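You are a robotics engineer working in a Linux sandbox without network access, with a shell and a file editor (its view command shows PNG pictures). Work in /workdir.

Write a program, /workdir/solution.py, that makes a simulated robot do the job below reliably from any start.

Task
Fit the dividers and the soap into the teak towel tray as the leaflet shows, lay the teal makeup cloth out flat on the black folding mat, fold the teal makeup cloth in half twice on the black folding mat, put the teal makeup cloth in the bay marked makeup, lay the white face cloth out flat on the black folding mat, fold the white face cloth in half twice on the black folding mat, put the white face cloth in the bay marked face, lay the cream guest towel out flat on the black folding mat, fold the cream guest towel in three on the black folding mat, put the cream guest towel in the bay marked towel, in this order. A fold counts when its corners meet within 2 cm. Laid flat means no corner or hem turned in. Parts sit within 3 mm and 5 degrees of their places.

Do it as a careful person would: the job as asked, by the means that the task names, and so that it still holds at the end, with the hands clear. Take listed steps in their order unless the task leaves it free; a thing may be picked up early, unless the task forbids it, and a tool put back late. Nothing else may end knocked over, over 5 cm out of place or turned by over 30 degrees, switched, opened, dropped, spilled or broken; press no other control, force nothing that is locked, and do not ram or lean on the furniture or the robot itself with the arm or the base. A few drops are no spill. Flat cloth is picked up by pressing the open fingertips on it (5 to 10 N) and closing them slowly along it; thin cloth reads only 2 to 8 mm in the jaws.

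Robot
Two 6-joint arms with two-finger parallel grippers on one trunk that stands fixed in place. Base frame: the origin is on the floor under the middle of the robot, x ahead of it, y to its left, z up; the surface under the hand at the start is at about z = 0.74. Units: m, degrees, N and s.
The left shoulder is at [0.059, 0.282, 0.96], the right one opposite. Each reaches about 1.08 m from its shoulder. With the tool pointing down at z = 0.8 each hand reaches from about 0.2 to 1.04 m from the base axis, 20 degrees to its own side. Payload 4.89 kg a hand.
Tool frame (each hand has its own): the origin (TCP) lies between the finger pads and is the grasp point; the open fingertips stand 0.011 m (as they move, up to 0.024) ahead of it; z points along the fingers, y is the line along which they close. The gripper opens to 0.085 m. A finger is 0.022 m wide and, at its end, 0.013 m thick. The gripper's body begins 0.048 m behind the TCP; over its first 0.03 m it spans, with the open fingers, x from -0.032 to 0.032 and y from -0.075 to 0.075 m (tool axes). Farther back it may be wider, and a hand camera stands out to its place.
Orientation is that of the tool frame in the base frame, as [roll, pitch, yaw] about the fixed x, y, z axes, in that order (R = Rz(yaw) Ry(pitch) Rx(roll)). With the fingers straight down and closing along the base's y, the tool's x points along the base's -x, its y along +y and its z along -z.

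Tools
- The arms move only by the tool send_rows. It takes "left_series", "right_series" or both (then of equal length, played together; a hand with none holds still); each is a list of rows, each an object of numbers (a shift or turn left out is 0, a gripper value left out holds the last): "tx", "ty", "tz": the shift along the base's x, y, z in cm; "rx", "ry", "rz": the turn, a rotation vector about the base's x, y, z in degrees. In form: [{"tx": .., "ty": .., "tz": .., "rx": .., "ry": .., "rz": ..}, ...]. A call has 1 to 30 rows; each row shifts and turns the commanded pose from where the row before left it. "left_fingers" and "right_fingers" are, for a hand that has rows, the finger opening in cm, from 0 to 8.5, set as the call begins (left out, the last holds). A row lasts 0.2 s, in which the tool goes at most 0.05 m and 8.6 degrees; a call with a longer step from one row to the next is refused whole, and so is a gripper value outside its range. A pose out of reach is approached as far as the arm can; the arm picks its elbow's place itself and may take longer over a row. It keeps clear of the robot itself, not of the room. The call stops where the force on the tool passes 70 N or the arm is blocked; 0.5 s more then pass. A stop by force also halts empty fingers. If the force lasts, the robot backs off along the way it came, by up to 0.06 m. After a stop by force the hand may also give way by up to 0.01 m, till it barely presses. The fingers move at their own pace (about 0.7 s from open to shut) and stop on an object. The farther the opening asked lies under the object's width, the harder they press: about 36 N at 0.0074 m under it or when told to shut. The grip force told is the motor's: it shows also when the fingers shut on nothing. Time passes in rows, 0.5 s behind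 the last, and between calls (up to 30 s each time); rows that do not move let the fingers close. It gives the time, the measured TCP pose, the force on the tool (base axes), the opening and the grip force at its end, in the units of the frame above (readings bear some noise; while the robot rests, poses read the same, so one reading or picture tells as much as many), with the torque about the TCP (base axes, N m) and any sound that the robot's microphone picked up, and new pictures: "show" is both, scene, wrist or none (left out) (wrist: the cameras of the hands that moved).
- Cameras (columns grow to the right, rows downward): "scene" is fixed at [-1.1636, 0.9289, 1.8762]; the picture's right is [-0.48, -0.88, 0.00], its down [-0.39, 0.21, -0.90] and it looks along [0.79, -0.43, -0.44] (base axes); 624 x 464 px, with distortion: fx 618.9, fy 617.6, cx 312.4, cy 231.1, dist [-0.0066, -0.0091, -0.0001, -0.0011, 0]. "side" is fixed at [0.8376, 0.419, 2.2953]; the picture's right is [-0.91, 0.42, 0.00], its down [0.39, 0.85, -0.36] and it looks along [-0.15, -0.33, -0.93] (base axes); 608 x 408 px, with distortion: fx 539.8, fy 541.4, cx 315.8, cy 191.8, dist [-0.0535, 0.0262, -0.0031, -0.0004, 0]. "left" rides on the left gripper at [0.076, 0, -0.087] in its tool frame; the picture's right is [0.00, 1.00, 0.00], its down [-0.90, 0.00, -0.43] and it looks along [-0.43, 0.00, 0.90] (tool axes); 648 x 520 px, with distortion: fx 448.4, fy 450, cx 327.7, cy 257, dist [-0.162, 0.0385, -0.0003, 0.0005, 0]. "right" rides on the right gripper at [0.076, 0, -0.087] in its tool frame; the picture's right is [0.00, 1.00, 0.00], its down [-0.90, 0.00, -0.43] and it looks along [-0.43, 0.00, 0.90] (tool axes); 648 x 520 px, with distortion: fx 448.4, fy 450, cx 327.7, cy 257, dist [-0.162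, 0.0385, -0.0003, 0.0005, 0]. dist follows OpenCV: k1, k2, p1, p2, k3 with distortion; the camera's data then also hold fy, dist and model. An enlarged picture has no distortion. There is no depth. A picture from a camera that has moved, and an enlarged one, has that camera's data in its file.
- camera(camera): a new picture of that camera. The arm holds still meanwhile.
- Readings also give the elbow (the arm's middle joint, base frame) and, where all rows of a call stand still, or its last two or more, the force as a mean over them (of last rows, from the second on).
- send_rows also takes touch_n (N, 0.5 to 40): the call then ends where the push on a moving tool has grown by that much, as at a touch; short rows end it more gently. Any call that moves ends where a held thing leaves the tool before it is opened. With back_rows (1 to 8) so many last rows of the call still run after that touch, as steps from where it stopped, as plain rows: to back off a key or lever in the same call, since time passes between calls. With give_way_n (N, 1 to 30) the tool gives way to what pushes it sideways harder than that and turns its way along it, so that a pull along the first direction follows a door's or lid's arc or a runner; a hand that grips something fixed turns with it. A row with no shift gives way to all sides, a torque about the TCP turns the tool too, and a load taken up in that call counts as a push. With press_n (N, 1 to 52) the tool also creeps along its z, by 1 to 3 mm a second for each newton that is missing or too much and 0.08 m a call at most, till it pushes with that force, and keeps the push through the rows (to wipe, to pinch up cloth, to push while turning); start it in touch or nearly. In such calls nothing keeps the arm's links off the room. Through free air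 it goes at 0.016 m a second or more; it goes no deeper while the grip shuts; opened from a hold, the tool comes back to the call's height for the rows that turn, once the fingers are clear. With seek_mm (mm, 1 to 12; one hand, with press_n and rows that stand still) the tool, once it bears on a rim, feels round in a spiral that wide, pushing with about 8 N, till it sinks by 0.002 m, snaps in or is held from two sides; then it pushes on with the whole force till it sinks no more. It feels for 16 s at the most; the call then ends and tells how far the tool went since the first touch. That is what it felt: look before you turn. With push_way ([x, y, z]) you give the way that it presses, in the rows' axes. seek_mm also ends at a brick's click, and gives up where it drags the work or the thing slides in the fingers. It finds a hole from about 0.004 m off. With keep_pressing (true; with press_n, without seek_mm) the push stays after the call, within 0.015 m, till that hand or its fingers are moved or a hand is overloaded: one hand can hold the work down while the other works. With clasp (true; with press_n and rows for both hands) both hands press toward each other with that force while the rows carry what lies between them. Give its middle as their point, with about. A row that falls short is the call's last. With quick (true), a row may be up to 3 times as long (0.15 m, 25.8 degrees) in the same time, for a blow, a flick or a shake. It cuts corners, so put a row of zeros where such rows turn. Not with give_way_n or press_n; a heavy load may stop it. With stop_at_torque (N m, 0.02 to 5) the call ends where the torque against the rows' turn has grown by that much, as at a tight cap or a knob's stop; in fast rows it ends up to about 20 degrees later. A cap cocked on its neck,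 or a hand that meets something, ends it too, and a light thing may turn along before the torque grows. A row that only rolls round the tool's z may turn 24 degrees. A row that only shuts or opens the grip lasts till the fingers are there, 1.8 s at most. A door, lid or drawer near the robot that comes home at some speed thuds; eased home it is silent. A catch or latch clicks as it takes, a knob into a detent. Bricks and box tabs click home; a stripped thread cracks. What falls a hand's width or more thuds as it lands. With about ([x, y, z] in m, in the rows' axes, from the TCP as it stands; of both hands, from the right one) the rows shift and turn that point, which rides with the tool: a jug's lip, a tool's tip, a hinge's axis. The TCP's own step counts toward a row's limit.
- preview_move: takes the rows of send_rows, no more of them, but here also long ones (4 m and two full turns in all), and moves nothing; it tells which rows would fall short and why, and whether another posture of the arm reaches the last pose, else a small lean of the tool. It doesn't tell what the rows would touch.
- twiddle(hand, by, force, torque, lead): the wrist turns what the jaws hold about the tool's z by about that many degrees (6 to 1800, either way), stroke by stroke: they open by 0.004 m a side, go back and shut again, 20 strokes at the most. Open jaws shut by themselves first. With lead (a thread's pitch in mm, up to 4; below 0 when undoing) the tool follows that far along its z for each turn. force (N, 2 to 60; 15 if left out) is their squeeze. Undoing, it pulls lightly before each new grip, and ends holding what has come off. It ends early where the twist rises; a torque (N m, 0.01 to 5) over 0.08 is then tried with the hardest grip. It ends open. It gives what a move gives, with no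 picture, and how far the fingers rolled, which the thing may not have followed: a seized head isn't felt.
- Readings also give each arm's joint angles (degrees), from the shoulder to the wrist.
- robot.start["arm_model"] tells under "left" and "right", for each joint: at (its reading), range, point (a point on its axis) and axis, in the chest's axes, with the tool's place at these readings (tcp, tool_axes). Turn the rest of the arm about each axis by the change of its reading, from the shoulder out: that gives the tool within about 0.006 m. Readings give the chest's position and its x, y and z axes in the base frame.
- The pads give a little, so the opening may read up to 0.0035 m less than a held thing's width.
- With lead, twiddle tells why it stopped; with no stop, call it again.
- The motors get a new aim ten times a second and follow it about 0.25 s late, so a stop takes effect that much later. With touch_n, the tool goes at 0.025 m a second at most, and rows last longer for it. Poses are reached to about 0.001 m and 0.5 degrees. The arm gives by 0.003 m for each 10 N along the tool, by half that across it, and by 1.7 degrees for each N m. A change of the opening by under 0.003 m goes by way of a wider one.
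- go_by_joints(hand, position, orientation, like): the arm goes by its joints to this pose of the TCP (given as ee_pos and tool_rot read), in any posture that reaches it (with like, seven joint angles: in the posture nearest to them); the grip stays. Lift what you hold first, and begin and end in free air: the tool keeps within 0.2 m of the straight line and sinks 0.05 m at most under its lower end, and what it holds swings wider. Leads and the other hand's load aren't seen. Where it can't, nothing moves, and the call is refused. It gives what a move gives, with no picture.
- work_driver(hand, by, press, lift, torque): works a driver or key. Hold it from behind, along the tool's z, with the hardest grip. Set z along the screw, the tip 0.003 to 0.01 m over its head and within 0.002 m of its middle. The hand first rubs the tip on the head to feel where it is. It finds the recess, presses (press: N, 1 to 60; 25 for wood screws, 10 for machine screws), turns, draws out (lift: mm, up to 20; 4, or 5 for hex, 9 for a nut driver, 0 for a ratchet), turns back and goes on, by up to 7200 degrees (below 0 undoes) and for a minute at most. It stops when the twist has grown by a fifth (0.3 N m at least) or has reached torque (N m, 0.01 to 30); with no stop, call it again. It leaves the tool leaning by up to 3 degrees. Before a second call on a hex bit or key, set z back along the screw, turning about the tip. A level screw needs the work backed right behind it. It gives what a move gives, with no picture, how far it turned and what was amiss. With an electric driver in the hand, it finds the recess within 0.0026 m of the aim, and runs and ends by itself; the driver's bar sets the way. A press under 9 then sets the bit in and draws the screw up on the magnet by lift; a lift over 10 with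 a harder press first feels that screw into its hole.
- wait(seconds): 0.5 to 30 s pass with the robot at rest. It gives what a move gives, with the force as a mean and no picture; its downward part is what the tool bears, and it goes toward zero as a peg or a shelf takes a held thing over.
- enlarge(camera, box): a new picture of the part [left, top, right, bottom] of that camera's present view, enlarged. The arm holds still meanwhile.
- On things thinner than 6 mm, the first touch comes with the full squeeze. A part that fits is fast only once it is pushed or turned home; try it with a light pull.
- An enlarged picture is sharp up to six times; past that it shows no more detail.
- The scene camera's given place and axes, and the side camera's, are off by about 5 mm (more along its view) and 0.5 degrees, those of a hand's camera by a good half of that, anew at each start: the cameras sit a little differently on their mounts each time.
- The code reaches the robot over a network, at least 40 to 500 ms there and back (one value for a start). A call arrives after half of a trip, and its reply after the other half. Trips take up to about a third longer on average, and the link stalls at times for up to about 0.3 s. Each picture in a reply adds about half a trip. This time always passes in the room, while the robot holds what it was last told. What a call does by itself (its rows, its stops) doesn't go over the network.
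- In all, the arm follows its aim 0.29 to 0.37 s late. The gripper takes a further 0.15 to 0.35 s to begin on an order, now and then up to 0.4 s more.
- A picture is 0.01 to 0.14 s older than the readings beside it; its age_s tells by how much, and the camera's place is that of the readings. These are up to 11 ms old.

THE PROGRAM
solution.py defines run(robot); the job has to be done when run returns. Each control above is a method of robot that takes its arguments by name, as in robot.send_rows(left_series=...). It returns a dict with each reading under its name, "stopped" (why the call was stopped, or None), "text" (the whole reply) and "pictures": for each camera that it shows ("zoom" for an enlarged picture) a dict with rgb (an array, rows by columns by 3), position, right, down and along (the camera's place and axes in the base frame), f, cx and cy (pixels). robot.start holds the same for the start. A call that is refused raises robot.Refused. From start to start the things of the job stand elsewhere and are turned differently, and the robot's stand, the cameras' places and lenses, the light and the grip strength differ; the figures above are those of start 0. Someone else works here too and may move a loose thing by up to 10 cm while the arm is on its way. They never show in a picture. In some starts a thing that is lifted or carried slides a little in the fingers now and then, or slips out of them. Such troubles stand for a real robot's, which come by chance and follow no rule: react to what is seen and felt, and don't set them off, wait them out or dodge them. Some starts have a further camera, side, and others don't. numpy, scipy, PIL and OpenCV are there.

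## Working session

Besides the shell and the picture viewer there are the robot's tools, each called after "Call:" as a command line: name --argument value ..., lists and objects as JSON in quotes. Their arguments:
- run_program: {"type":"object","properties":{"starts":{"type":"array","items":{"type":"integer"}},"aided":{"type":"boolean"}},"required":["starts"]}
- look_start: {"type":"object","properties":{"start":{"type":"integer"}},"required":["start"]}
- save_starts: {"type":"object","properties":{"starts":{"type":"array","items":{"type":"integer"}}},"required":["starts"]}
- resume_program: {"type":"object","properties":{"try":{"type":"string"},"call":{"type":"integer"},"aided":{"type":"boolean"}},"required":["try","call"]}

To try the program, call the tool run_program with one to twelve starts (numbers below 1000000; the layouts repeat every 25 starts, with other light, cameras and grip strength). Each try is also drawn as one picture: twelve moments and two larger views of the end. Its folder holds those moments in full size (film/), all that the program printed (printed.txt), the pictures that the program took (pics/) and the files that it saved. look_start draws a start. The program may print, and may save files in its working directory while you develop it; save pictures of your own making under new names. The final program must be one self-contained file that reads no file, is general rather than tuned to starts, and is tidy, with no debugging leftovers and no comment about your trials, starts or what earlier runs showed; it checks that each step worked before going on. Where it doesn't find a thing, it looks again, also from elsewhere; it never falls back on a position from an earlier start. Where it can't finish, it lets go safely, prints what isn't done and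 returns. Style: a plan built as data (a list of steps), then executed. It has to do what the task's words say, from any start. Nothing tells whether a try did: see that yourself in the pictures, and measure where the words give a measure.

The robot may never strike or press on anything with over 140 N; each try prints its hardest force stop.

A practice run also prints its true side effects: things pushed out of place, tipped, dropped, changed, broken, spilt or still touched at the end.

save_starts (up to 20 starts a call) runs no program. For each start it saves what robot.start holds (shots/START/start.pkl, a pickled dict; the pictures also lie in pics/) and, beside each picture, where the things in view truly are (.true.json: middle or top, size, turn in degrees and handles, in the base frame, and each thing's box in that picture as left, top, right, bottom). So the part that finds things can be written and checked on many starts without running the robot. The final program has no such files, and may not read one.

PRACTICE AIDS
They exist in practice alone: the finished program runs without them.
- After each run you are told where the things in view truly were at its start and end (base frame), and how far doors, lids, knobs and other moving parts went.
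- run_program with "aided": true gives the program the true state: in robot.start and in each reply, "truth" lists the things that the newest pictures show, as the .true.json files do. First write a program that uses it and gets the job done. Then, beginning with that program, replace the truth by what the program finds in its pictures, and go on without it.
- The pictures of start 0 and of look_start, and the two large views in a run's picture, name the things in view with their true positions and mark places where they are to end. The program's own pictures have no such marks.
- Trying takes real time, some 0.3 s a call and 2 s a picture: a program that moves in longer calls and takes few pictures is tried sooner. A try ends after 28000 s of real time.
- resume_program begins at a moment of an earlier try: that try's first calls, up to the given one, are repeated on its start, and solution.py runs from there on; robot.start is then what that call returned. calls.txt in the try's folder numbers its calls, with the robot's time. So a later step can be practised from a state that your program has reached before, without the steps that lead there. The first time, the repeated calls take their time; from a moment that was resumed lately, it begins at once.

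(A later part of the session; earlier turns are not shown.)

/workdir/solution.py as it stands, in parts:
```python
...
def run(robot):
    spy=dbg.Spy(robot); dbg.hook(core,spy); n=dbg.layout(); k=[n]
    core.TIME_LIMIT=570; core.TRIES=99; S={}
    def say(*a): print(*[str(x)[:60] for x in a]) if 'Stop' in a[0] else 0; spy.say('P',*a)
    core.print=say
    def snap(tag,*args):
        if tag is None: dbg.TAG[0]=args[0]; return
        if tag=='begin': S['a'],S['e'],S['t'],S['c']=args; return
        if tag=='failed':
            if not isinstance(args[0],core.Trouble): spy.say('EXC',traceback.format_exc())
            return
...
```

```bash
cd /workdir; cat dev/p5_cloth.py
```

```text
# ---------------------------------------------------------------- cloths

X, Y = np.eye(2)
PRESS = 5.5                                  # push of the open fingertips on cloth (N)
SCOOP_PRESS = 7                              # the same where they gather up several layers
BEYOND = 0.004                               # how far outside a hem the outer fingertip comes down
SHUT = 0.011                                 # the opening at which a scoop has gathered its fold
HELD = 0.0013                                # the jaws read less than this when they are empty
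FOLD_SCOOP = 0.052                           # the opening that takes up two layers
FOLD_AIM, FOLD_HEIGHT, FOLD_STROKE, SWEEP_TILT, SWEEP_PRESS = -0.003, 0.0155, 0.09, 2.7, 4
ROUND, PRESSED = True, False
STOW_SCOOP = 0.058                           # the opening that takes up a folded cloth
MOST_OFFSET = 0.018                          # the most by which a layer's corner may lie inside a folded cloth's outline
MOST_EASE = 0.004                            # the most by which creases may blur the outline of a flat cloth

# A cloth's colour test, its size flat and folded, and the middle and half sizes of its bay in the tray's axes.
Cloth = namedtuple("Cloth", "name colour size folded bay bay_half")
TEAL = Cloth("teal makeup cloth", is_teal, (0.25, 0.25), (0.125, 0.125), (0.091, 0.076), (0.088, 0.079))
WHITE = Cloth("white face cloth", is_white, (0.25, 0.25), (0.125, 0.125), (-0.091, 0.076), (0.088, 0.079))
CREAM = Cloth("cream guest towel", is_cream, (0.25, 0.325), (0.247, 0.108), (0.031, -0.082), (0.148, 0.073))


class Hem:
    """A stretch of outline that two hands could take, with the cloth to its left.

    full is the length of the cloth's side if the stretch runs from corner to corner.
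    A hem without a worth is just a line between two outlying points."""

    def __init__(self, start, end, worth, full=None, blunt=(0, 0)):
        self.start, self.end, self.worth, self.full, self.blunt = start, end, worth, full, blunt
        self.length = np.linalg.norm(end - start)
        self.along = unit(end - start)
        self.inward = across(self.along)


def hems_of(blob, cloth):
    """Whole sides between two corners and straight runs from a square corner, the likeliest true hems first."""
    corners, hems = corners_of(blob), []
    for a, b in itertools.permutations(corners, 2):
        length = np.linalg.norm(b.point - a.point)
        full = min((side for side in cloth.size if side > length - 0.012), default=np.inf)
        if length < 0.85 * full or max(a.squareness, b.squareness) < 0.3 or max(a.angle, b.angle) > 135:
            continue
        depth = (stretch_of(blob.outline, a.index, b.index) - a.point) @ across(unit(b.point - a.point))
        if depth.min() > -0.013 and depth.max() < 0.035:
            worth = 0.22 + 0.14 * (a.squareness + b.squareness) - 4 * abs(full - 0.004 - length) - 3 * np.abs(depth).mean()
            hems.append(Hem(a.point, b.point, worth, full, (a.blunt, b.blunt)))
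    for c in corners:
        for step in (1, -1) if c.squareness > 0.25 else ():
            points = np.roll(blob.outline, -c.index, 0)[::step][int(2000 * c.blunt):int(1000 * max(cloth.size)) - 20] - c.point
            bent = (n for n in range(30, len(points), 3) if np.abs(points[:n] @ across(unit(points[n]))).max() > 0.008)
            end = points[next(bent, len(points)) - 12]
            if np.linalg.norm(end) > 0.09:
                worth = (0.04 + min(np.linalg.norm(end), 0.2)) * np.sqrt(c.squareness)
                hems.append(Hem(*(c.point, c.point + end)[::step], worth, None, (c.blunt, 0)[::step]))
    return sorted(hems, key=lambda hem: -hem.worth)


class Sheet:
    """A patch taken as four-cornered: its axes are those nearest to the base's x and y.

    blunt tells how far the outline stays short of each corner, tips how pointed it is there, dents how far each side bends."""

    def __init__(self, blob):
        self.blob, outline = blob, blob.outline
        frame = blob.rectangle()
        turn = wrap(heading(frame[1] - frame[0]), 90)
        marks = [np.argmax(outline @ way(turn + 45 + 90 * k)) for k in range(4)]
        edges = [stretch_of(outline, a, b) for a, b in zip(marks, np.roll(marks, -1))]
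        self.corners = outline[marks]
        self.dents = np.zeros(4)
        if min(map(len, edges)) > 50:
            lines = [Line(edge, 0.15) for edge in edges]
            self.corners = np.array([lines[k - 1].meet(lines[k]) for k in range(4)])
            self.dents = np.array([Line(edge[25:-25]).bend if len(edge) > 60 else 0 for edge in edges])
        gaps = spatial.distance.cdist(self.corners, outline)
        self.blunt = gaps.min(1)
        self.tips = ndimage.minimum_filter1d(blob.angles(9), 29, mode="wrap")[gaps.argmin(1)]
        self.turned = (self.tips > 133) & (self.blunt > 0.004) | (self.blunt > 0.0105)
        far_left, near_left, near_right, far_right = self.corners
        self.middle = self.corners.mean(0)
        spans = np.array([far_left + far_right - near_left - near_right, far_left + near_left - far_right - near_right]) / 2
        self.size = np.linalg.norm(spans, axis=1)
        self.x, self.y = map(unit, spans)
        self.sides = np.linalg.norm(np.roll(self.corners, -1, 0) - self.corners, axis=1)
        self.diagonals = np.linalg.norm(self.corners[:2] - self.corners[2:], axis=1)

    def measures(self, size, slack):
        return (np.abs(self.sides - np.tile(size, 2)) < np.resize(slack, 4)).all()

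    def describe(self, offset):
        return f"sides {millimetres(self.sides)}, layers {millimetres([offset])} apart"

    def is_spread(self, cloth, slack):
        return self.measures(np.subtract(cloth.size, 0.004), slack) and np.ptp(self.diagonals) < 1.5 * slack

    def is_flat(self, cloth, ease):
        return (self.is_spread(cloth, 0.009 + ease) and self.blob.area > (0.935 - 3 * ease) * np.prod(cloth.size)
                and self.blunt.max() < 0.013 and self.dents.max() < 0.011 + ease)


def overshoot(halved, folded):
    """How far the upper layers of a second fold reach past the lower ones, on the left and on the right.

    The outline shows it where they are too long, the place of the crease where they are too short."""
    near = halved.corners[[1, 2]]
    beyond = (near - folded.corners[[1, 2]]) @ halved.x
    spare = (halved.corners[[0, 3]] + near - 2 * folded.corners[[0, 3]]) @ halved.x
    return np.where(beyond > 0.006, beyond, np.minimum(beyond, spare - 0.004))


def scoop_depth(opening):
    """How far inside the cloth's edge a scoop ends."""
    return opening - BEYOND - SHUT / 2


def station(middle, z, angle, lean=(0, 0), slack=0.003):
    """Where two hands hold a line of cloth: its middle, height and way, their lean and how slack they leave it."""
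    return np.array([*middle, z, angle, *lean, slack])


class Hold:
    """Two hands on one line of cloth; angle is the way from the right hand to the left."""

    def __init__(self, middle, span, angle, twists):
        self.middle, self.span, self.angle, self.twists = middle, span, angle, twists

    def poses(self, at):
        half = way(at[3]) * (self.span - at[6]) / 2
        return {h: pose(at[:2] + SIDE[h] * half, at[2], at[3] + self.twists[h], at[4:6]) for h in HANDS}

    def leg(self, a, b, first, splits=2):
        """Both hands' poses on the way from the first ones, at station a, to station b; None if there is no way."""
        last = paired(self.poses(b))
        if last:
            halfway = {h: (first[h] + last[h]) / 2 for h in HANDS}
            if arm_gap(halfway) > 0.008 and all(in_reach(h, halfway[h], 0.813) for h in HANDS):
                return [last]
            before = splits and self.leg(a, (a + b) / 2, first, splits - 1)
            after = before and self.leg((a + b) / 2, b, before[-1], splits - 1)
            return before + after if after else None

    def route(self, stations):
        """The poses at the grip, then the leg to each station; None if the arms can't pass through them all."""
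        stations = [station(self.middle, MAT, self.angle, slack=0), *stations]
        both = self.poses(stations[0])
        route = [[paired(both, {h: way(q[3]) for h, q in both.items()}, 0.06)]]
        for a, b in zip(stations, stations[1:]):
            leg = route[-1][-1] and self.leg(a, b, route[-1][-1])
            if not leg:
                return None
            route.append(leg)
        return route


def best_route(a, b, stations_for):
    """The least strained way for two hands to take the points a and b and pass through the hold's stations.

    The jaws close across the line between the points."""
    found = []
    for right, left in ((a, b), (b, a)):
        angle = wrap(heading(left - right) - 90) + 90
        for inward in ((0, 0), (180, 0), (0, 180)) if -20 < angle < 200 else ():
            hold = Hold((a + b) / 2, np.linalg.norm(b - a), angle, {"right": -inward[0], "left": inward[1] - 180})
            route = hold.route(stations_for(hold))
            if route:
                strain = sum(np.linalg.norm(q[4:]) for q in route[0][0].values()) + abs(angle - 90) / 2 + 0.05 * sum(inward)
                found.append((strain, hold, route))
                break
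    if not found:
        raise Trouble("the two hands can't take the cloth there")
    return min(found, key=lambda option: option[0])[1:]


def tracks(legs):
    return {h: [both[h] for leg in legs for both in leg] for h in HANDS}


class ClothWork:
    """Lays cloths flat, folds them and puts them in their bays."""

    def __init__(self, arms, eyes, trays):
        self.arms, self.eyes, self.trays = arms, eyes, trays
        self.places, self.stowed, self.holding = {}, [], []
        self.last_move = self.led = None
        self.dice = np.random.default_rng(0)

    @property
    def mat(self):
        return self.eyes.mat

    @property
    def tray(self):
        return self.trays.tray

    @property
    def better_hand(self):
        return "right" if self.mat[1] < 0.03 else "left"

    def lane(self, right, left):
        """A point on the mat within those limits of its middle, towards where both arms reach well."""
        return self.mat + Y * np.clip(0.4 * (0.03 - self.mat[1]), -right, left)

    def on_mat(self, points, margin=0.008):
        return (np.abs(points - self.mat) < MAT_HALF + margin).all()

    # -- looking

    def patch(self, chart, cloth):
        """The largest patch of the cloth's colour, leaving out the leaflet, the soap and the cloths in their bays."""
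        tray = self.tray
        x, y = np.moveaxis(chart.xy - self.mat, -1, 0)
        room = chart.box(tray.middle, TRAY_HALF + 0.03, tray.yaw) & ~is_tray(chart)
        for middle, half in [(SOAP.seat, POCKET_HALF)] + [(other.bay, other.bay_half) for other in self.stowed]:
            room &= ~chart.box(tray.at(*middle), half, tray.yaw)
        room |= (x > -0.19) & (y > np.where(x < 0.33, -0.21, -0.1))
        blob = next(iter(chart.blobs(cloth.colour(chart) & room, 0.005)), None)
        draw(chart, blob, cloth)
        return blob

    def look(self, cloth, distance=0.5):
        """The cloth's patch, sought where it was left and then all over the table."""
        areas = [self.mat + offset for offset in ((0.08, 0.33), (0.22, 0.08), (0, 0), (0, 0.5), (0.25, 0.45), (0.04, -0.33))]
        target = self.places[cloth] if cloth in self.places else areas.pop(0)
        for _ in range(10):
            view = self.eyes.view("left" if target[1] > -0.02 else "right", target, distance)
            blob = self.patch(Chart(view, target, (0.24, 0.36), MAT + 0.002), cloth)
            if blob and blob.whole:
                self.places[cloth] = blob.middle
                return blob
            if not blob and not areas:
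                break
            target, distance = blob.middle if blob else areas.pop(0), 0.6
        raise Trouble(f"the {cloth.name} is not in sight")

    def seen_flat(self, cloth):
        sheet = Sheet(self.look(cloth))
        if not (self.on_mat(sheet.corners) and sheet.is_flat(cloth, MOST_EASE + 0.002)):
            raise Undone("it no longer lies flat on the mat")
        return sheet

    def seen_halved(self, cloth):
        sheet = Sheet(self.look(cloth, 0.36))
        note("ONCE", 1000 * sheet.sides, 1000 * sheet.diagonals, 1000 * sheet.dents, 1000 * sheet.blunt, sheet.blob.deepest_edge(sheet.corners), 1000 * (sheet.middle - self.mat))
        if not sheet.measures((0.246, 0.121), (0.014, 0.012)):
            raise Undone(f"folded once, its sides are {millimetres(sheet.sides)}")
        return sheet

    def seen_folded(self, cloth, leeway=0.0):
        sheet = Sheet(self.look(cloth, 0.24 + 0.5 * cloth.folded[0]))
        offset = sheet.blob.deepest_edge(sheet.corners if cloth is CREAM else sheet.corners[1:3])
        note("FOLDED", 1000 * sheet.sides, 1000 * sheet.diagonals, 1000 * sheet.dents, 1000 * sheet.blunt, offset, 1000 * (sheet.middle - self.mat))
        snap("inspect", cloth, sheet.middle)
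        if not sheet.measures(cloth.folded, 0.015 + leeway / 2) or offset > MOST_OFFSET + leeway:
            raise Undone(f"it is not neatly folded ({sheet.describe(offset)})")
        return sheet, offset

    # -- taking hold and letting go

    def clears_tray(self, q):
        knuckles = [q[:2] + s * 0.055 * way(q[3] + 90) - 0.05 * np.radians(q[4:]) for s in (1, -1)]
        return min(self.tray.distance(p) for p in knuckles) > 0.025

    def approach(self, grips, opening):
        """Brings those hands to their poses and the other one out of the way."""
        parked = {h: self.eyes.parked(h, *grips.values()) for h in HANDS}
        self.arms.travel({**parked, **grips}, fingers={h: opening for h in grips})

    def shut(self, hands, press):
        """Shuts the pressing fingers; a squeeze that stalls is renewed clear of the mat."""
        arms = self.arms
        with contextlib.suppress(Slipped):
            arms.stay(hands, 4, press_n=press, fingers={h: 0 for h in hands})
        note("closed", [(h, arms.width(h), arms.reading[h + "_grasp_force"]) for h in hands])
        if max(map(arms.width, hands)) > 0.028:
            raise Trouble("the fingers did not shut on the cloth")
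        weak = [h for h in hands if arms.grip(h) < 18]
        if weak:
            arms.go({h: shifted(arms.aim[h], z=0.005) for h in weak},
                    fingers={h: max(0.0032, arms.width(h) + 0.0005) for h in weak})
            arms.stay(weak, fingers={h: 0 for h in weak})

    def pinch(self, grips, opening, toward=np.zeros(2), tilt=0.0, scoop=0, least=HELD):
        """Presses the open fingertips on the cloth and shuts them, so that the hands end in those poses.

        In a scoop, made in so many steps, the inner fingertip stays where it is and the outer one gathers up
        every layer of an edge. toward tells which side the cloth is on."""
        arms, hands, press = self.arms, list(grips), SCOOP_PRESS if scoop else PRESS
        inward = {h: way(q[3] + 90) * np.sign(way(q[3] + 90) @ toward) for h, q in grips.items()}
< truncated lines 292-453 >
... sheet.corners[index], max(sheet.blunt[index], 0.01)
        hand, inward = "left" if corner[1] > 0 else "right", unit(sheet.middle - corner)

        def at(depth, height):
            q = leaned(hand, pose(corner + depth * inward, MAT + 0.05, -45 * SIDE[hand]))
            return shifted(q, z=height + edge_drop(q) - 0.05)

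        first = flap + 0.004 if under else 2 * flap + 0.018
        note("mend", under, index, corner, at(first, 0)[4:])
        self.approach({hand: at(first, 0.05)}, 0)
        arms.go({hand: at(first, 0.006 if under else 0.0045)}, speed=0.1)
        if under:
            arms.stay([hand], 3, press_n=5)
            slides = [shifted(arms.aim[hand], t * inward) for t in (2 * flap + 0.004, 2 * flap + 0.0045, -0.003)]
            arms.go({hand: slides}, speed=0.03, press_n=5, rest=4)
        else:
            arms.go({hand: at(0.003, 0.0045)}, speed=0.04)
            arms.stay([hand], 10, press_n=7)
        self.rise([hand])

    def spreads(self, cloth, blob):
        """The hems worth taking, each with a way to trail it, the most promising first."""
        options = []
        for hem in hems_of(blob, cloth):
            worth = hem.worth + 0.04 * self.dice.random() + 0.08 * ((hem.full or 0) > cloth.size[0])
            if self.led is not None:
                worth += -0.35 * (hem.inward @ self.led < -0.7) + 0.04 * (bool(hem.full) and hem.inward @ self.led > 0.7)
            if worth > 0.11:
                turns = (True, False) if hem.full and hem.full < cloth.size[1] else (False,)
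                options += [(worth - 0.08 * k - 0.06 * (not flip), hem, lengthwise, flip)
                            for k, lengthwise in enumerate(turns) for flip in (True, False)]
        options = [option[1:] for option in sorted(options, key=lambda option: -option[0])[:12]]
        far = max(itertools.combinations([point + 0.01 * inward for point, inward, _ in tips_of(blob)], 2),
                  key=lambda pair: np.linalg.norm(pair[0] - pair[1]) + 0.03 * self.dice.random(), default=None)
        if far and np.linalg.norm(far[0] - far[1]) > 0.2 and self.last_move != "stretch":
            options.append((Hem(*far, None), False, True))
        return options

    def unfold(self, cloth, blob, afresh):
        """One move that should leave the cloth flatter; returns its kind."""
        if self.tray.distance(blob.middle) < 0.01:
            self.fetch(cloth, blob)
            return "fetch"
        for hem, lengthwise, flip in () if afresh else self.spreads(cloth, blob):
            try:
                plan = self.plan_spread(cloth, blob, hem, lengthwise, flip)
            except Trouble:
                note("no route", hem.start, hem.end, lengthwise, flip)
                continue
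            note("plan", lengthwise, flip)
            self.spread(hem, *plan)
            return "whole" if hem.full else "part" if hem.worth else "stretch"
        self.led = None
        self.drag_out(cloth, blob)
        return "drag"

    def lay_flat(self, cloth):
        """Looks and unfolds in turn until the outline is the flat cloth's. Where that stalls it begins afresh."""
        self.last_move = self.led = None
        best, stalls, ease, failures, mends, streak = 0.0, 0, 0.0, 0, 0, 0
        for move in range(40):
            self.arms.check_limits()
            blob = self.look(cloth)
            sheet, spread = Sheet(blob), blob.area / np.prod(cloth.size)
            note("STATE", "mend" if streak else self.last_move, round(spread, 3), 1000 * sheet.sides, 1000 * sheet.diagonals, 1000 * sheet.dents, 1000 * sheet.blunt, 1000 * (sheet.middle - self.mat), sheet.tips)
            roughly_flat = self.on_mat(sheet.corners) and sheet.is_spread(cloth, 0.016)
            if roughly_flat and sheet.is_flat(cloth, ease) and (not sheet.turned.any() or mends >= 12):
                return (f"{move} moves, sides {millimetres(sheet.sides)}, "
                        f"corners rounded by {millimetres(sheet.blunt)}, {100 * spread:.0f} % of its area")
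            ease = min(ease + 0.001 * roughly_flat, MOST_EASE)
            if spread > best + 0.04 or spread > 0.8 or self.last_move == "drag":
                best, stalls = spread, 0
            try:
                if roughly_flat and sheet.turned.any() and sheet.blunt.max() < 0.022 and streak < 3:
                    mends, streak = mends + 1, streak + 1
                    for index in np.flatnonzero(sheet.turned):
                        self.mend_corner(sheet, index, under=streak != 2)
                    snap(None, "mend")
                else:
                    self.last_move = self.unfold(cloth, blob, stalls >= 4 or np.linalg.norm(blob.middle - self.mat) > 0.23)
                    self.places[cloth] = self.mat
                    stalls, failures, streak = stalls + 1, 0, 0
                    snap(None, self.last_move)
            except Trouble as trouble:
                print(f"   {trouble}")
                snap(None, "fail")
                stalls, failures = stalls + 0.5, failures + 1
                self.recover()
                if failures >= 10:
                    raise Hopeless(f"the {cloth.name} can't be lifted")
        raise Trouble("it won't lie flat")

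    # -- folding

    def fold_in_half(self, cloth):
        """Lifts the middle line with both hands, lets the halves hang and lays them down together."""
        sheet = self.seen_flat(cloth)
        f, half = -SIDE[self.better_hand] * Y, sheet.size[1] / 2
        goal = self.lane(0.03, 0.06) - 0.004 * X
        end = goal + f * (half / 2 - 0.015)

        def stations(hold):
            angle = hold.angle + wrap(-hold.angle, 180)
            return [station(hold.middle, MAT + half + 0.02, hold.angle),
                    station(end - f * (half + 0.01), MAT + half + 0.015, angle),
                    station(end - 0.04 * f, MAT + 0.035, angle, -25 * f), station(end, MAT + 0.014, angle, -35 * f)]

        reach = sheet.x * (sheet.size[0] / 2 - 0.022) + 0.0025 * f
        self.lay_crease(best_route(sheet.middle + reach, sheet.middle - reach, stations)[1], f)
        self.places[cloth] = goal
        snap(None, "fold1")
        return f"sides {millimetres(self.seen_halved(cloth).sides)}"

    def fold_again(self, cloth):
        """Scoops up both layers of the far end, lays them on the near end and smooths their hem out."""
        sheet, hand = self.seen_halved(cloth), self.better_hand
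        f, depth, yaw = -sheet.x, scoop_depth(FOLD_SCOOP), heading(sheet.x) - 90 * SIDE[hand]
        far, near = (np.mean([sheet.blob.exit(sheet.middle + s * 0.048 * sheet.y, d) for s in (1, -1)], 0) for d in (-f, f))
        far -= f * max(0, (far - sheet.blob.exit(sheet.middle, -f)) @ f)
        start, end = far + depth * f, near - (depth + FOLD_AIM) * f
        rise = 0.45 * np.linalg.norm(end - start) + 0.002
        arc = [leaned(hand, pose(start + t * (end - start), MAT + z, yaw), way(yaw))
               for t, z in ((0, 0), (0.15, 0.72 * rise), (0.48, 1.05 * rise), (0.8, 0.72 * rise), (1, 0.016))]
        note("again", [q[3:] for q in arc])
        self.pinch({hand: arc[0]}, FOLD_SCOOP, f, 2.5, 3)
        self.arms.go({hand: arc[1:]}, speed=0.1)
        self.brush_out(f, FOLD_HEIGHT, FOLD_STROKE)
        self.places[cloth] = (sheet.middle + near) / 2

        def see(tag):
            snap(None, tag)
            folded = Sheet(self.look(cloth, 0.3))
            spare = (sheet.corners[[0, 3]] + sheet.corners[[1, 2]] - 2 * folded.corners[[0, 3]]) @ sheet.x
            note("OVER", tag, 1000 * overshoot(sheet, folded), 1000 * spare, 1000 * folded.sides, 1000 * folded.dents)
            return folded

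        folded = see("fold2")
        if folded.measures(cloth.folded, 0.03):
            for side in (SIDE[hand], -SIDE[hand]):
                self.smooth_hem(folded, 0.034 * side)
                folded = see("swept")
            most = 2 * (folded.sides[[0, 2]].mean() - 0.12) + 0.006
            over = np.clip(overshoot(sheet, folded).mean(), -most, most) - 0.006
            if 0.009 < abs(over) < 0.04:
                self.slide_top(folded, over)
                folded = see("slid")
        snap("inspect", cloth, folded.middle)

    def smooth_hem(self, folded, aside):
        """Pins the layers with one fingertip while the jaws open, so that the other sweeps out over the near hem."""
        arms, hand, f = self.arms, self.better_hand, -folded.x
        widths, yaw = np.linspace(0.016, 0.082, 6), heading(folded.x) - 90 * SIDE[hand]
        start = folded.blob.exit(folded.middle + aside * folded.y, f) - (0.078 - widths[0] / 2) * f
        q = leaned(hand, pose(start, MAT + 0.05, yaw, SWEEP_TILT * f), way(yaw))
        self.approach({hand: q}, widths[0])
        arms.go({hand: shifted(q, z=edge_drop(q) - 0.04)}, speed=0.1)
        arms.stay([hand], 4, press_n=SWEEP_PRESS)
        for before, width in zip(widths, widths[1:]):
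            step = shifted(arms.aim[hand], f * (width - before) / 2, 0.7 * (drawn_back(before) - drawn_back(width)))
            with contextlib.suppress(Slipped):
                arms.go({hand: step}, speed=0.05, press_n=SWEEP_PRESS, fingers={hand: width})
        self.rise([hand])

    def slide_top(self, folded, over):
        """Rolls the second crease along, by sliding the upper layers under two fingertips."""
        arms, hand = self.arms, self.better_hand
        q = leaned(hand, pose(folded.middle + folded.x * (0.02 if over > 0 else -0.015), MAT + 0.05, heading(folded.x)), folded.x)
        self.approach({hand: q}, 0.06)
        arms.go({hand: shifted(q, z=edge_drop(q) - drawn_back(0.06) - 0.042)}, speed=0.1)
        arms.stay([hand], 4, press_n=3)
        with contextlib.suppress(Slipped):
            arms.go({hand: shifted(arms.aim[hand], over * folded.x)}, speed=0.02, rest=1, press_n=3)
        self.rise([hand])

    def fold_in_three(self, cloth):
        """Lifts the line a third of the way along and lays it on the other end, so that the towel lies in a Z."""
        sheet = self.seen_flat(cloth)
        f, third = -SIDE[self.better_hand] * sheet.y, sheet.size[1] / 3
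        line = sheet.middle - f * third / 2
        crease = line + f * third

        def stations(hold):
            angle = hold.angle + 1.3 * SIDE[self.better_hand]
            return [station(line + f * third * 0.3, MAT + third * 0.7, hold.angle),
                    station(crease - f * 0.005, MAT + third - 0.008, hold.angle),
                    station(crease + f * (third - 0.015) * 0.7, MAT + third * 0.6, angle),
                    station(crease + f * (third - 0.02), MAT + 0.018, angle, -25 * f)]

        ends = [sheet.blob.exit(line, s * sheet.x) - 0.022 * s * sheet.x for s in (1, -1)]
        self.lay_crease(best_route(*ends, stations)[1], f)
        self.places[cloth] = crease + f * third / 2
        snap(None, "fold3")
        return Sheet.describe(*self.seen_folded(cloth))

    # -- putting away

    def stow(self, cloth):
        self.trays.find_tray()
        if self.tray.distance(self.places[cloth]) > 0:
            self.carry_to_bay(cloth)
        return self.check_bay(cloth)

    def carry_to_bay(self, cloth):
        """Scoops up one end of the folded cloth, carries it hanging and trails it into its bay."""
        arms, hand, depth = self.arms, "right", scoop_depth(STOW_SCOOP)
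        snap(None, "pick")
        sheet = self.seen_folded(cloth, 0.012)[0]
        length = sheet.size[0]
        near_room = sheet.middle[0] - length / 2 - (self.mat[0] - MAT_HALF[0])
        inward = sheet.x if cloth is CREAM and near_room > 0.012 else -sheet.x
        q = pose(sheet.blob.exit(sheet.middle, -inward) + depth * inward, MAT + 0.06, heading(sheet.x) + 90)
        self.pinch({hand: shifted(leaned(hand, q, way(q[3])), z=-0.06)}, STOW_SCOOP, inward, 3, 3, 0.0028)
        f, yaw, hang = -np.sign(inward[0]) * way(self.tray.yaw), self.tray.yaw + 90, length - depth + 0.01
        bay, high = self.tray.at(*cloth.bay), TRAY_RIM + hang + 0.025
        tail = bay - f * length / 2
        over, end = tail + 0.05 * f, tail + hang * f
        stages = [(0.12, 0, [(q[:2] + 0.3 * hang * inward, MAT + 0.7 * hang, q[3]), (q[:2] + 0.5 * hang * inward, high, q[3])]),
                  (0.16, 2, [((q[:2] + over) / 2, high, yaw), (over, high, yaw)]),
                  (0.08, 0, [(over, TRAY_FLOOR + hang + 0.028, yaw), (tail + 0.012 * f, TRAY_FLOOR + hang + 0.022, yaw),
                             (tail + 0.012 * f, TRAY_FLOOR + hang + 0.002, yaw),
                             (end - 0.035 * f, TRAY_FLOOR + 0.037, yaw), (end, TRAY_FLOOR + 0.011, yaw)])]
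        if ROUND:
            stages[2] = (0.06, 0, [(over, TRAY_FLOOR + hang + 0.028, yaw), (tail + 0.002 * f, TRAY_FLOOR + hang + 0.018, yaw),
                                   (tail + 0.002 * f, TRAY_FLOOR + hang - 0.008, yaw), (tail + 0.034 * f, TRAY_FLOOR + hang - 0.024, yaw),
                                   (end - 0.022 * f, TRAY_FLOOR + 0.038, yaw), (end - 0.006 * f, TRAY_FLOOR + 0.011, yaw)])
        for speed, rest, stops in stages:
            if arms.width(hand) < HELD:
                raise Undone("it slipped from the fingers")
            arms.go({hand: [leaned(hand, pose(*stop)) for stop in stops]}, speed=speed, rest=rest)
            self.places[cloth] = stops[-1][0]
        if PRESSED:
            self.holding = []
            with contextlib.suppress(Slipped):
                arms.stay([hand], 4, press_n=3)
            widths = np.linspace(0.008, 0.062, 5)
            for before, width in zip(widths, widths[1:]):
                step = shifted(arms.aim[hand], f * ((width - before) / 2 - 0.001), 0.7 * (drawn_back(before) - drawn_back(width)))
                with contextlib.suppress(Slipped):
                    arms.go({hand: step}, speed=0.05, press_n=3, fingers={hand: width})
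        else:
            self.release(0.064)
        arms.go({hand: leaned(hand, shifted(arms.aim[hand], z=0.07))}, speed=0.08)
        snap(None, "bay")

    def check_bay(self, cloth):
        bay = self.tray.at(*cloth.bay)
        view = self.eyes.view("right", bay - (0.015, 0), 0.3 + 0.5 * cloth.folded[0], 0, TRAY_FLOOR)
        chart = Chart(view, bay, (0.24, 0.36), TRAY_FLOOR + 0.006)
        blob = self.patch(chart, cloth)
        snap("bay", bay, cloth)
        if not blob or (blob.mask & ~chart.box(bay, np.add(cloth.bay_half, 0.008), self.tray.yaw)).sum() > 100:
            raise Undone("it does not lie within its bay")
        sheet = Sheet(blob)
        offset = blob.deepest_edge(sheet.corners if cloth is CREAM else sheet.corners[1:3])
        note("BAY", 1000 * sheet.sides, 1000 * sheet.dents, 1000 * sheet.blunt, offset, 1000 * (sheet.middle - bay))
        if not sheet.measures(cloth.folded - 0.008 * X, (0.022, 0.018)) or offset > MOST_OFFSET:
            raise Undone(f"it has not stayed neatly folded ({sheet.describe(offset)})")
        self.stowed.append(cloth)
        return sheet.describe(offset)
```

```bash
cd /workdir; sed -i 's/core.TIME_LIMIT=570/core.TIME_LIMIT=490/' solution.py; cat solution.py; sed -n 290,455p dev/p5_cloth.py
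```

```text
import sys,os; sys.path.insert(0,'/workdir/dev')
import core,dbg,numpy as np,traceback
VAR=[dict(ROUND=False,PRESSED=False,SWEEP_TILT=2.7),dict(ROUND=True,PRESSED=False,SWEEP_TILT=2.7),dict(ROUND=True,PRESSED=True,SWEEP_TILT=2.7)]
def run(robot):
    spy=dbg.Spy(robot); dbg.hook(core,spy); n=dbg.layout(); k=[n]
    core.TIME_LIMIT=490; core.TRIES=99; S={}
    def say(*a): print(*[str(x)[:60] for x in a]) if 'Stop' in a[0] else 0; spy.say('P',*a)
    core.print=say
    def snap(tag,*args):
        if tag is None: dbg.TAG[0]=args[0]; return
        if tag=='begin': S['a'],S['e'],S['t'],S['c']=args; return
        if tag=='failed':
            if not isinstance(args[0],core.Trouble): spy.say('EXC',traceback.format_exc())
            return
        if os.environ.get('FAKE'): return
        e=S['e']
        if tag=='xinspect':
            h=S['c'].better_hand
            try: spy.save(e.view(h,args[1]-(0.04,0),0.22,-60*core.SIDE[h],core.MAT,42).rgb,'inspect')
            except core.Trouble as x: spy.say('noinspect',x)
    core.snap=snap
    W=core.ClothWork; half,lay,again,bay=W.fold_in_half,W.lay_flat,W.fold_again,W.check_bay
    def fold(w,cloth): dbg.TAG[0]='flat'; return half(w,cloth)
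    def second(w,cloth):
        v=VAR[k[0]%len(VAR)]; core.__dict__.update(v); spy.say('VAR',v); n0=spy.n
        try: return again(w,cloth)
        finally: k[0]+=spy.n-n0>6
    def flat(w,cloth): dbg.TAG[0]='heap'; spy.say('CLOTH',cloth.name); return lay(w,cloth)
    def inbay(w,cloth):
        try: return bay(w,cloth)
        except core.Undone as x: spy.say('BAYFAIL',x); w.stowed.append(cloth)
    def halved(w,cloth):
        s=core.Sheet(w.look(cloth,0.36)); spy.say('ONCE',1000*s.sides,1000*s.dents)
        if not s.measures((0.246,0.121),(0.025,0.02)): raise core.Undone('once')
        return s
    W.fold_in_half,W.lay_flat,W.fold_again,W.check_bay,W.seen_halved=fold,flat,second,inbay,halved
    W.seen_folded=lambda w,cloth,leeway=0: (core.Sheet(w.look(cloth,0.3)),0)
    init=core.Sheet.__init__
    def lenient(s,b): init(s,b); s.turned=s.turned&(s.blunt>0.012)
    core.Sheet.__init__=lenient
    W.seen_flat=lambda w,cloth: core.Sheet(S['blob'])
    look=W.look
    def lk(w,*a): S['blob']=look(w,*a); return S['blob']
    W.look=lk
    plan=core.make_plan
    def mk(e,t,c):
        p=plan(e,t,c)
        return p[:1]+[core.Step('tray',t.find_tray)]+p[4:12]
    core.make_plan=mk
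    check=core.Arms.check_limits; stow=W.stow
    def second2(w,cloth):
        second(w,cloth); core.TIME_LIMIT+=130
    def stow2(w,cloth):
        core.TIME_LIMIT=490; return stow(w,cloth)
    W.fold_again,W.stow=second2,stow2
    dbg.guarded(spy,lambda: core.run(spy))
        arms, hands, press = self.arms, list(grips), SCOOP_PRESS if scoop else PRESS
        inward = {h: way(q[3] + 90) * np.sign(way(q[3] + 90) @ toward) for h, q in grips.items()}
        grips = {h: q + pose(-inward[h] * bool(scoop) * (opening - SHUT) / 2, edge_drop(q), 0, tilt * inward[h])
                 for h, q in grips.items()}
        self.approach({h: shifted(q, z=0.06) for h, q in grips.items()}, opening)
        for _ in range(2):
            arms.go({h: shifted(q, z=0.005) for h, q in grips.items()}, speed=0.1)
            arms.stay(grips, 4, press_n=press)
            widths = np.linspace(opening, SHUT, scoop + 1)
            for before, width in zip(widths, widths[1:]):
                with contextlib.suppress(Slipped):
                    arms.go({h: shifted(arms.aim[h], inward[h] * (before - width) / 2) for h in grips}, speed=0.012,
                            press_n=press, fingers={h: width for h in grips})
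                if any(arms.width(h) > width + 0.012 and arms.grip(h) > 10 for h in grips):
                    raise Trouble("a fingertip is caught")
            self.shut(list(grips), press)
            note("pinched", opening, [(h, arms.width(h), arms.reading[h + "_grasp_force"], round(np.linalg.norm(q[4:]))) for h, q in grips.items()])
            grips = {h: shifted(q, 0.005 * inward[h]) for h, q in grips.items() if arms.width(h) < least}
            if not grips:
                self.holding = hands
                return
            opening += 0.01
            arms.go({h: shifted(q, z=0.025) for h, q in grips.items()}, fingers={h: opening for h in grips}, rest=2)
        raise Trouble("the pinch is empty")

    def release(self, opening):
        """Opens the hands that hold cloth, and tells which they are."""
        hands, self.holding = self.holding, []
        self.arms.stay(hands, fingers={h: opening for h in hands})
        return hands

    def rise(self, hands):
        self.arms.go({h: leaned(h, shifted(self.arms.aim[h], z=0.07)) for h in hands})

    def brush_out(self, forward, height, stroke, opening=0.05):
        """Lets go of a hem and strokes it forward with the rear fingertips, so that it unrolls."""
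        low = {h: pose(q, MAT + height + edge_drop(q) - drawn_back(opening), q[3], q[4:]) for h, q in self.arms.aim.items()}
        hands = self.release(opening)
        self.arms.go({h: [low[h], leaned(h, shifted(low[h], stroke * forward))] for h in hands}, speed=0.06)
        self.rise(hands)

    def lay_crease(self, route, forward):
        """Pinches up a crease, takes it along a route of four legs and draws the fingers off it."""
        arms = self.arms
        self.pinch(route[0][0], 0.042)
        arms.go(tracks(route[1:3]), speed=0.11, rest=2)
        arms.go(tracks(route[3:]), speed=0.1)
        self.release(0.02)
        arms.go({h: [leaned(h, shifted(q, 0.022 * forward, 0.014)), leaned(h, shifted(q, 0.025 * forward, 0.05))]
                 for h, q in arms.aim.items()}, speed=0.1)
        arms.go(route[2][-1])

    def recover(self):
        """After a trouble: lowers onto the mat any cloth that hangs from the hands, and clears them away."""
        held, self.holding = {h: self.arms.aim[h] for h in self.holding}, []
        if held and min(q[2] for q in held.values()) > TRAY_RIM + 0.02:
            shift = self.mat - np.mean([q[:2] for q in held.values()], 0)
            stops = [{h: leaned(h, pose(q[:2] + shift, z or q[2], q[3])) for h, q in held.items()} for z in (None, MAT + 0.04)]
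            if len(held) == 2:
                stops = [paired(both) for both in stops]
            if all(stops):
                with contextlib.suppress(Trouble):
                    self.arms.go({h: [stop[h] for stop in stops] for h in held}, speed=0.12)
        self.arms.clear_away()

    # -- laying flat

    def fetch(self, cloth, blob):
        """Lifts the cloth out of the tray and trails it onto the mat."""
        hand, length = "right", np.linalg.norm(cloth.size)
        point = max(blob.chart.xy[blob.depths() > 0.012][::41], key=lambda p: min(self.trays.wall_gap(p), 0.05)
                    + 0.1 * np.linalg.norm(p - blob.middle) + 0.005 * self.dice.random())
        q = pose(point, TRAY_FLOOR + 0.06, self.tray.yaw + 90)
        self.pinch({hand: shifted(leaned(hand, q, way(q[3])), z=-0.055)}, 0.045)
        stops = [(point, TRAY_RIM + 0.8 * length), (self.mat - 0.13 * Y, TRAY_RIM + 0.8 * length), (self.mat + 0.1 * Y, MAT + 0.02)]
        self.arms.go({hand: [leaned(hand, pose(xy, z, q[3])) for xy, z in stops]}, speed=0.16)
        self.rise(self.release(0.035))

    def drag_out(self, cloth, blob):
        """Hangs the cloth from one outlying point and trails it onto the mat, which leaves a corner at its tail.

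        Where stretching it between its farthest tips has shown no hem, the point is taken from its flank."""
        arms, hand, length = self.arms, "left", np.linalg.norm(cloth.size)
        along = way(np.clip(72 + heading(self.mat), 65, 100))

        def worth(tip):
            point, inward, angle = tip
            astride = self.on_mat(point, 0) != self.on_mat(point + 0.07 * inward, 0)
            return (np.linalg.norm(point - blob.middle) - 0.001 * abs(angle - 85) + 0.04 * self.dice.random()
                    - 3 * max(0, np.linalg.norm(point - shoulder(hand)[:2]) - 0.92) - (self.tray.distance(point) < 0.06)
                    - 0.5 * (self.last_move == "drag") * (point - blob.middle) @ along - 0.04 * astride)

        point, inward, _ = max(flanks_of(blob) if self.last_move == "stretch" else tips_of(blob), key=worth)
        note("drag_out", point)
        q = pose(point + 0.036 * inward, MAT + 0.07, wrap(heading(inward) + 30, 180) - 30)
        self.pinch({hand: shifted(leaned(hand, q, way(q[3])), z=-0.07)}, 0.05, least=0.0016)
        q = arms.aim[hand]
        start = self.lane(0.0, 0.03) - (0.01, 0) - 0.165 * along
        end = start + along * (length - 0.04)
        yaw = np.clip(wrap(heading(-along) + q[3] - heading(inward) + 30) - 30, -150, 120)
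        arms.go({hand: [leaned(hand, pose(q[:2] - (0.04, 0), TABLE + length * 0.8, q[3])),
                        leaned(hand, pose(start, MAT + length, yaw)),
                        leaned(hand, pose(end - 0.06 * along, MAT + 0.04, yaw)),
                        leaned(hand, pose(end, MAT + 0.012, yaw))]})
        self.rise(self.release(0.035))

    def plan_spread(self, cloth, blob, hem, lengthwise, flip):
        """How to hang the cloth from two points of a hem and trail it onto the mat.

        It is trailed along the mat's length or across it, and with flip it lands with its other face up."""
        drop = sum(cloth.size) - hem.full if hem.full else 0.9 * np.linalg.norm(cloth.size)
        spare = 0 if lengthwise else MAT_HALF[1] - (hem.full or hem.length) / 2 - 0.018
        lane = self.lane(min(spare, 0.03 * bool(hem.full)), min(spare, 0.07))
        turn = 0 if hem.full else np.clip(1.1 * heading(self.mat), -25, 25)
        laid = drop if lengthwise else min(drop, 0.29)

        def stations(hold):
            sense = np.sign(way(hold.angle - 90) @ hem.inward) * (1 if flip else -1)
            angle = 90 + (90 * sense if lengthwise else turn)
            hold.forward = f = way(angle - 90) * sense
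            end = lane + f * (laid / 2 - 0.04)
            start = end - f * min(drop + 0.02, 0.31)
            hold.stations = [station(hold.middle + 0.3 * drop * hem.inward, MAT + 0.7 * drop, hold.angle, slack=0.008),
                             station((hold.middle + start) / 2, MAT + drop + 0.03, (hold.angle + angle) / 2, slack=0.008),
                             station(start, MAT + drop + 0.01, angle), station(end - 0.05 * f, MAT + 0.05, angle),
                             station(end, MAT + (0.01 if hem.full else 0.028), angle)]
            return hold.stations

        opening = 0.034 if hem.worth else 0.044
        insets = [max(np.clip(0.1 * (hem.full or hem.length), 0.013, 0.024), 1.4 * blunt + 0.012) for blunt in hem.blunt]
        ends = [hem.start + insets[0] * hem.along, hem.end - insets[1] * hem.along]
        if hem.worth:
            ends = [blob.exit(p + 0.02 * hem.inward, -hem.inward) + (opening / 2 - BEYOND) * hem.inward for p in ends]
        hold, route = best_route(*ends, stations)
        if not all(map(self.clears_tray, route[0][0].values())):
            raise Trouble("the hem lies too near the tray")
        return hold, route, opening

    def spread(self, hem, hold, route, opening):
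        """Carries out such a plan. A hem that lies short of its length is drawn taut on the way."""
        arms = self.arms
        note("spread", hem.start, hem.end, round(hem.length, 3), hem.full, round(hold.angle), hold.twists, hold.forward, [len(leg) for leg in route])
        self.pinch(route[0][0], opening, hem.inward, 1.5 * bool(hem.worth))
        give = hem.full - 0.006 - hem.length if hem.full else 0 if hem.worth else 0.08
        slack = int(give > 0.012)
        if slack:
            arms.go(tracks(route[1:2]))
            apart = {h: shifted(q, SIDE[h] * way(hold.angle) * (give + 0.008) / 2) for h, q in route[1][-1].items()}
            if all(in_reach(h, q) for h, q in apart.items()):
                taut = arms.go(apart, speed=0.015, touch_n=2.5)
                hold.span = np.linalg.norm((arms.aim["left"] - arms.aim["right"])[:2]) - 0.004 * taut
                note("stretched", taut, hold.span, give)
                route = hold.route(hold.stations) or route
        arms.go(tracks(route[1 + slack:4]), rest=3)
        arms.go(tracks(route[4:]), speed=0.16)
        self.led = hold.forward
        if hem.full:
            self.brush_out(hold.forward, 0.0073, 0.065)
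        else:
            self.rise(self.release(0.05))

    def mend_corner(self, sheet, index, under):
        """Turns a corner back out: one that lies under by rolling it free, one that lies on top by stroking it off."""
        arms, corner, flap = self.arms, sheet.corners[index], max(sheet.blunt[index], 0.01)
        hand, inward = "left" if corner[1] > 0 else "right", unit(sheet.middle - corner)
```

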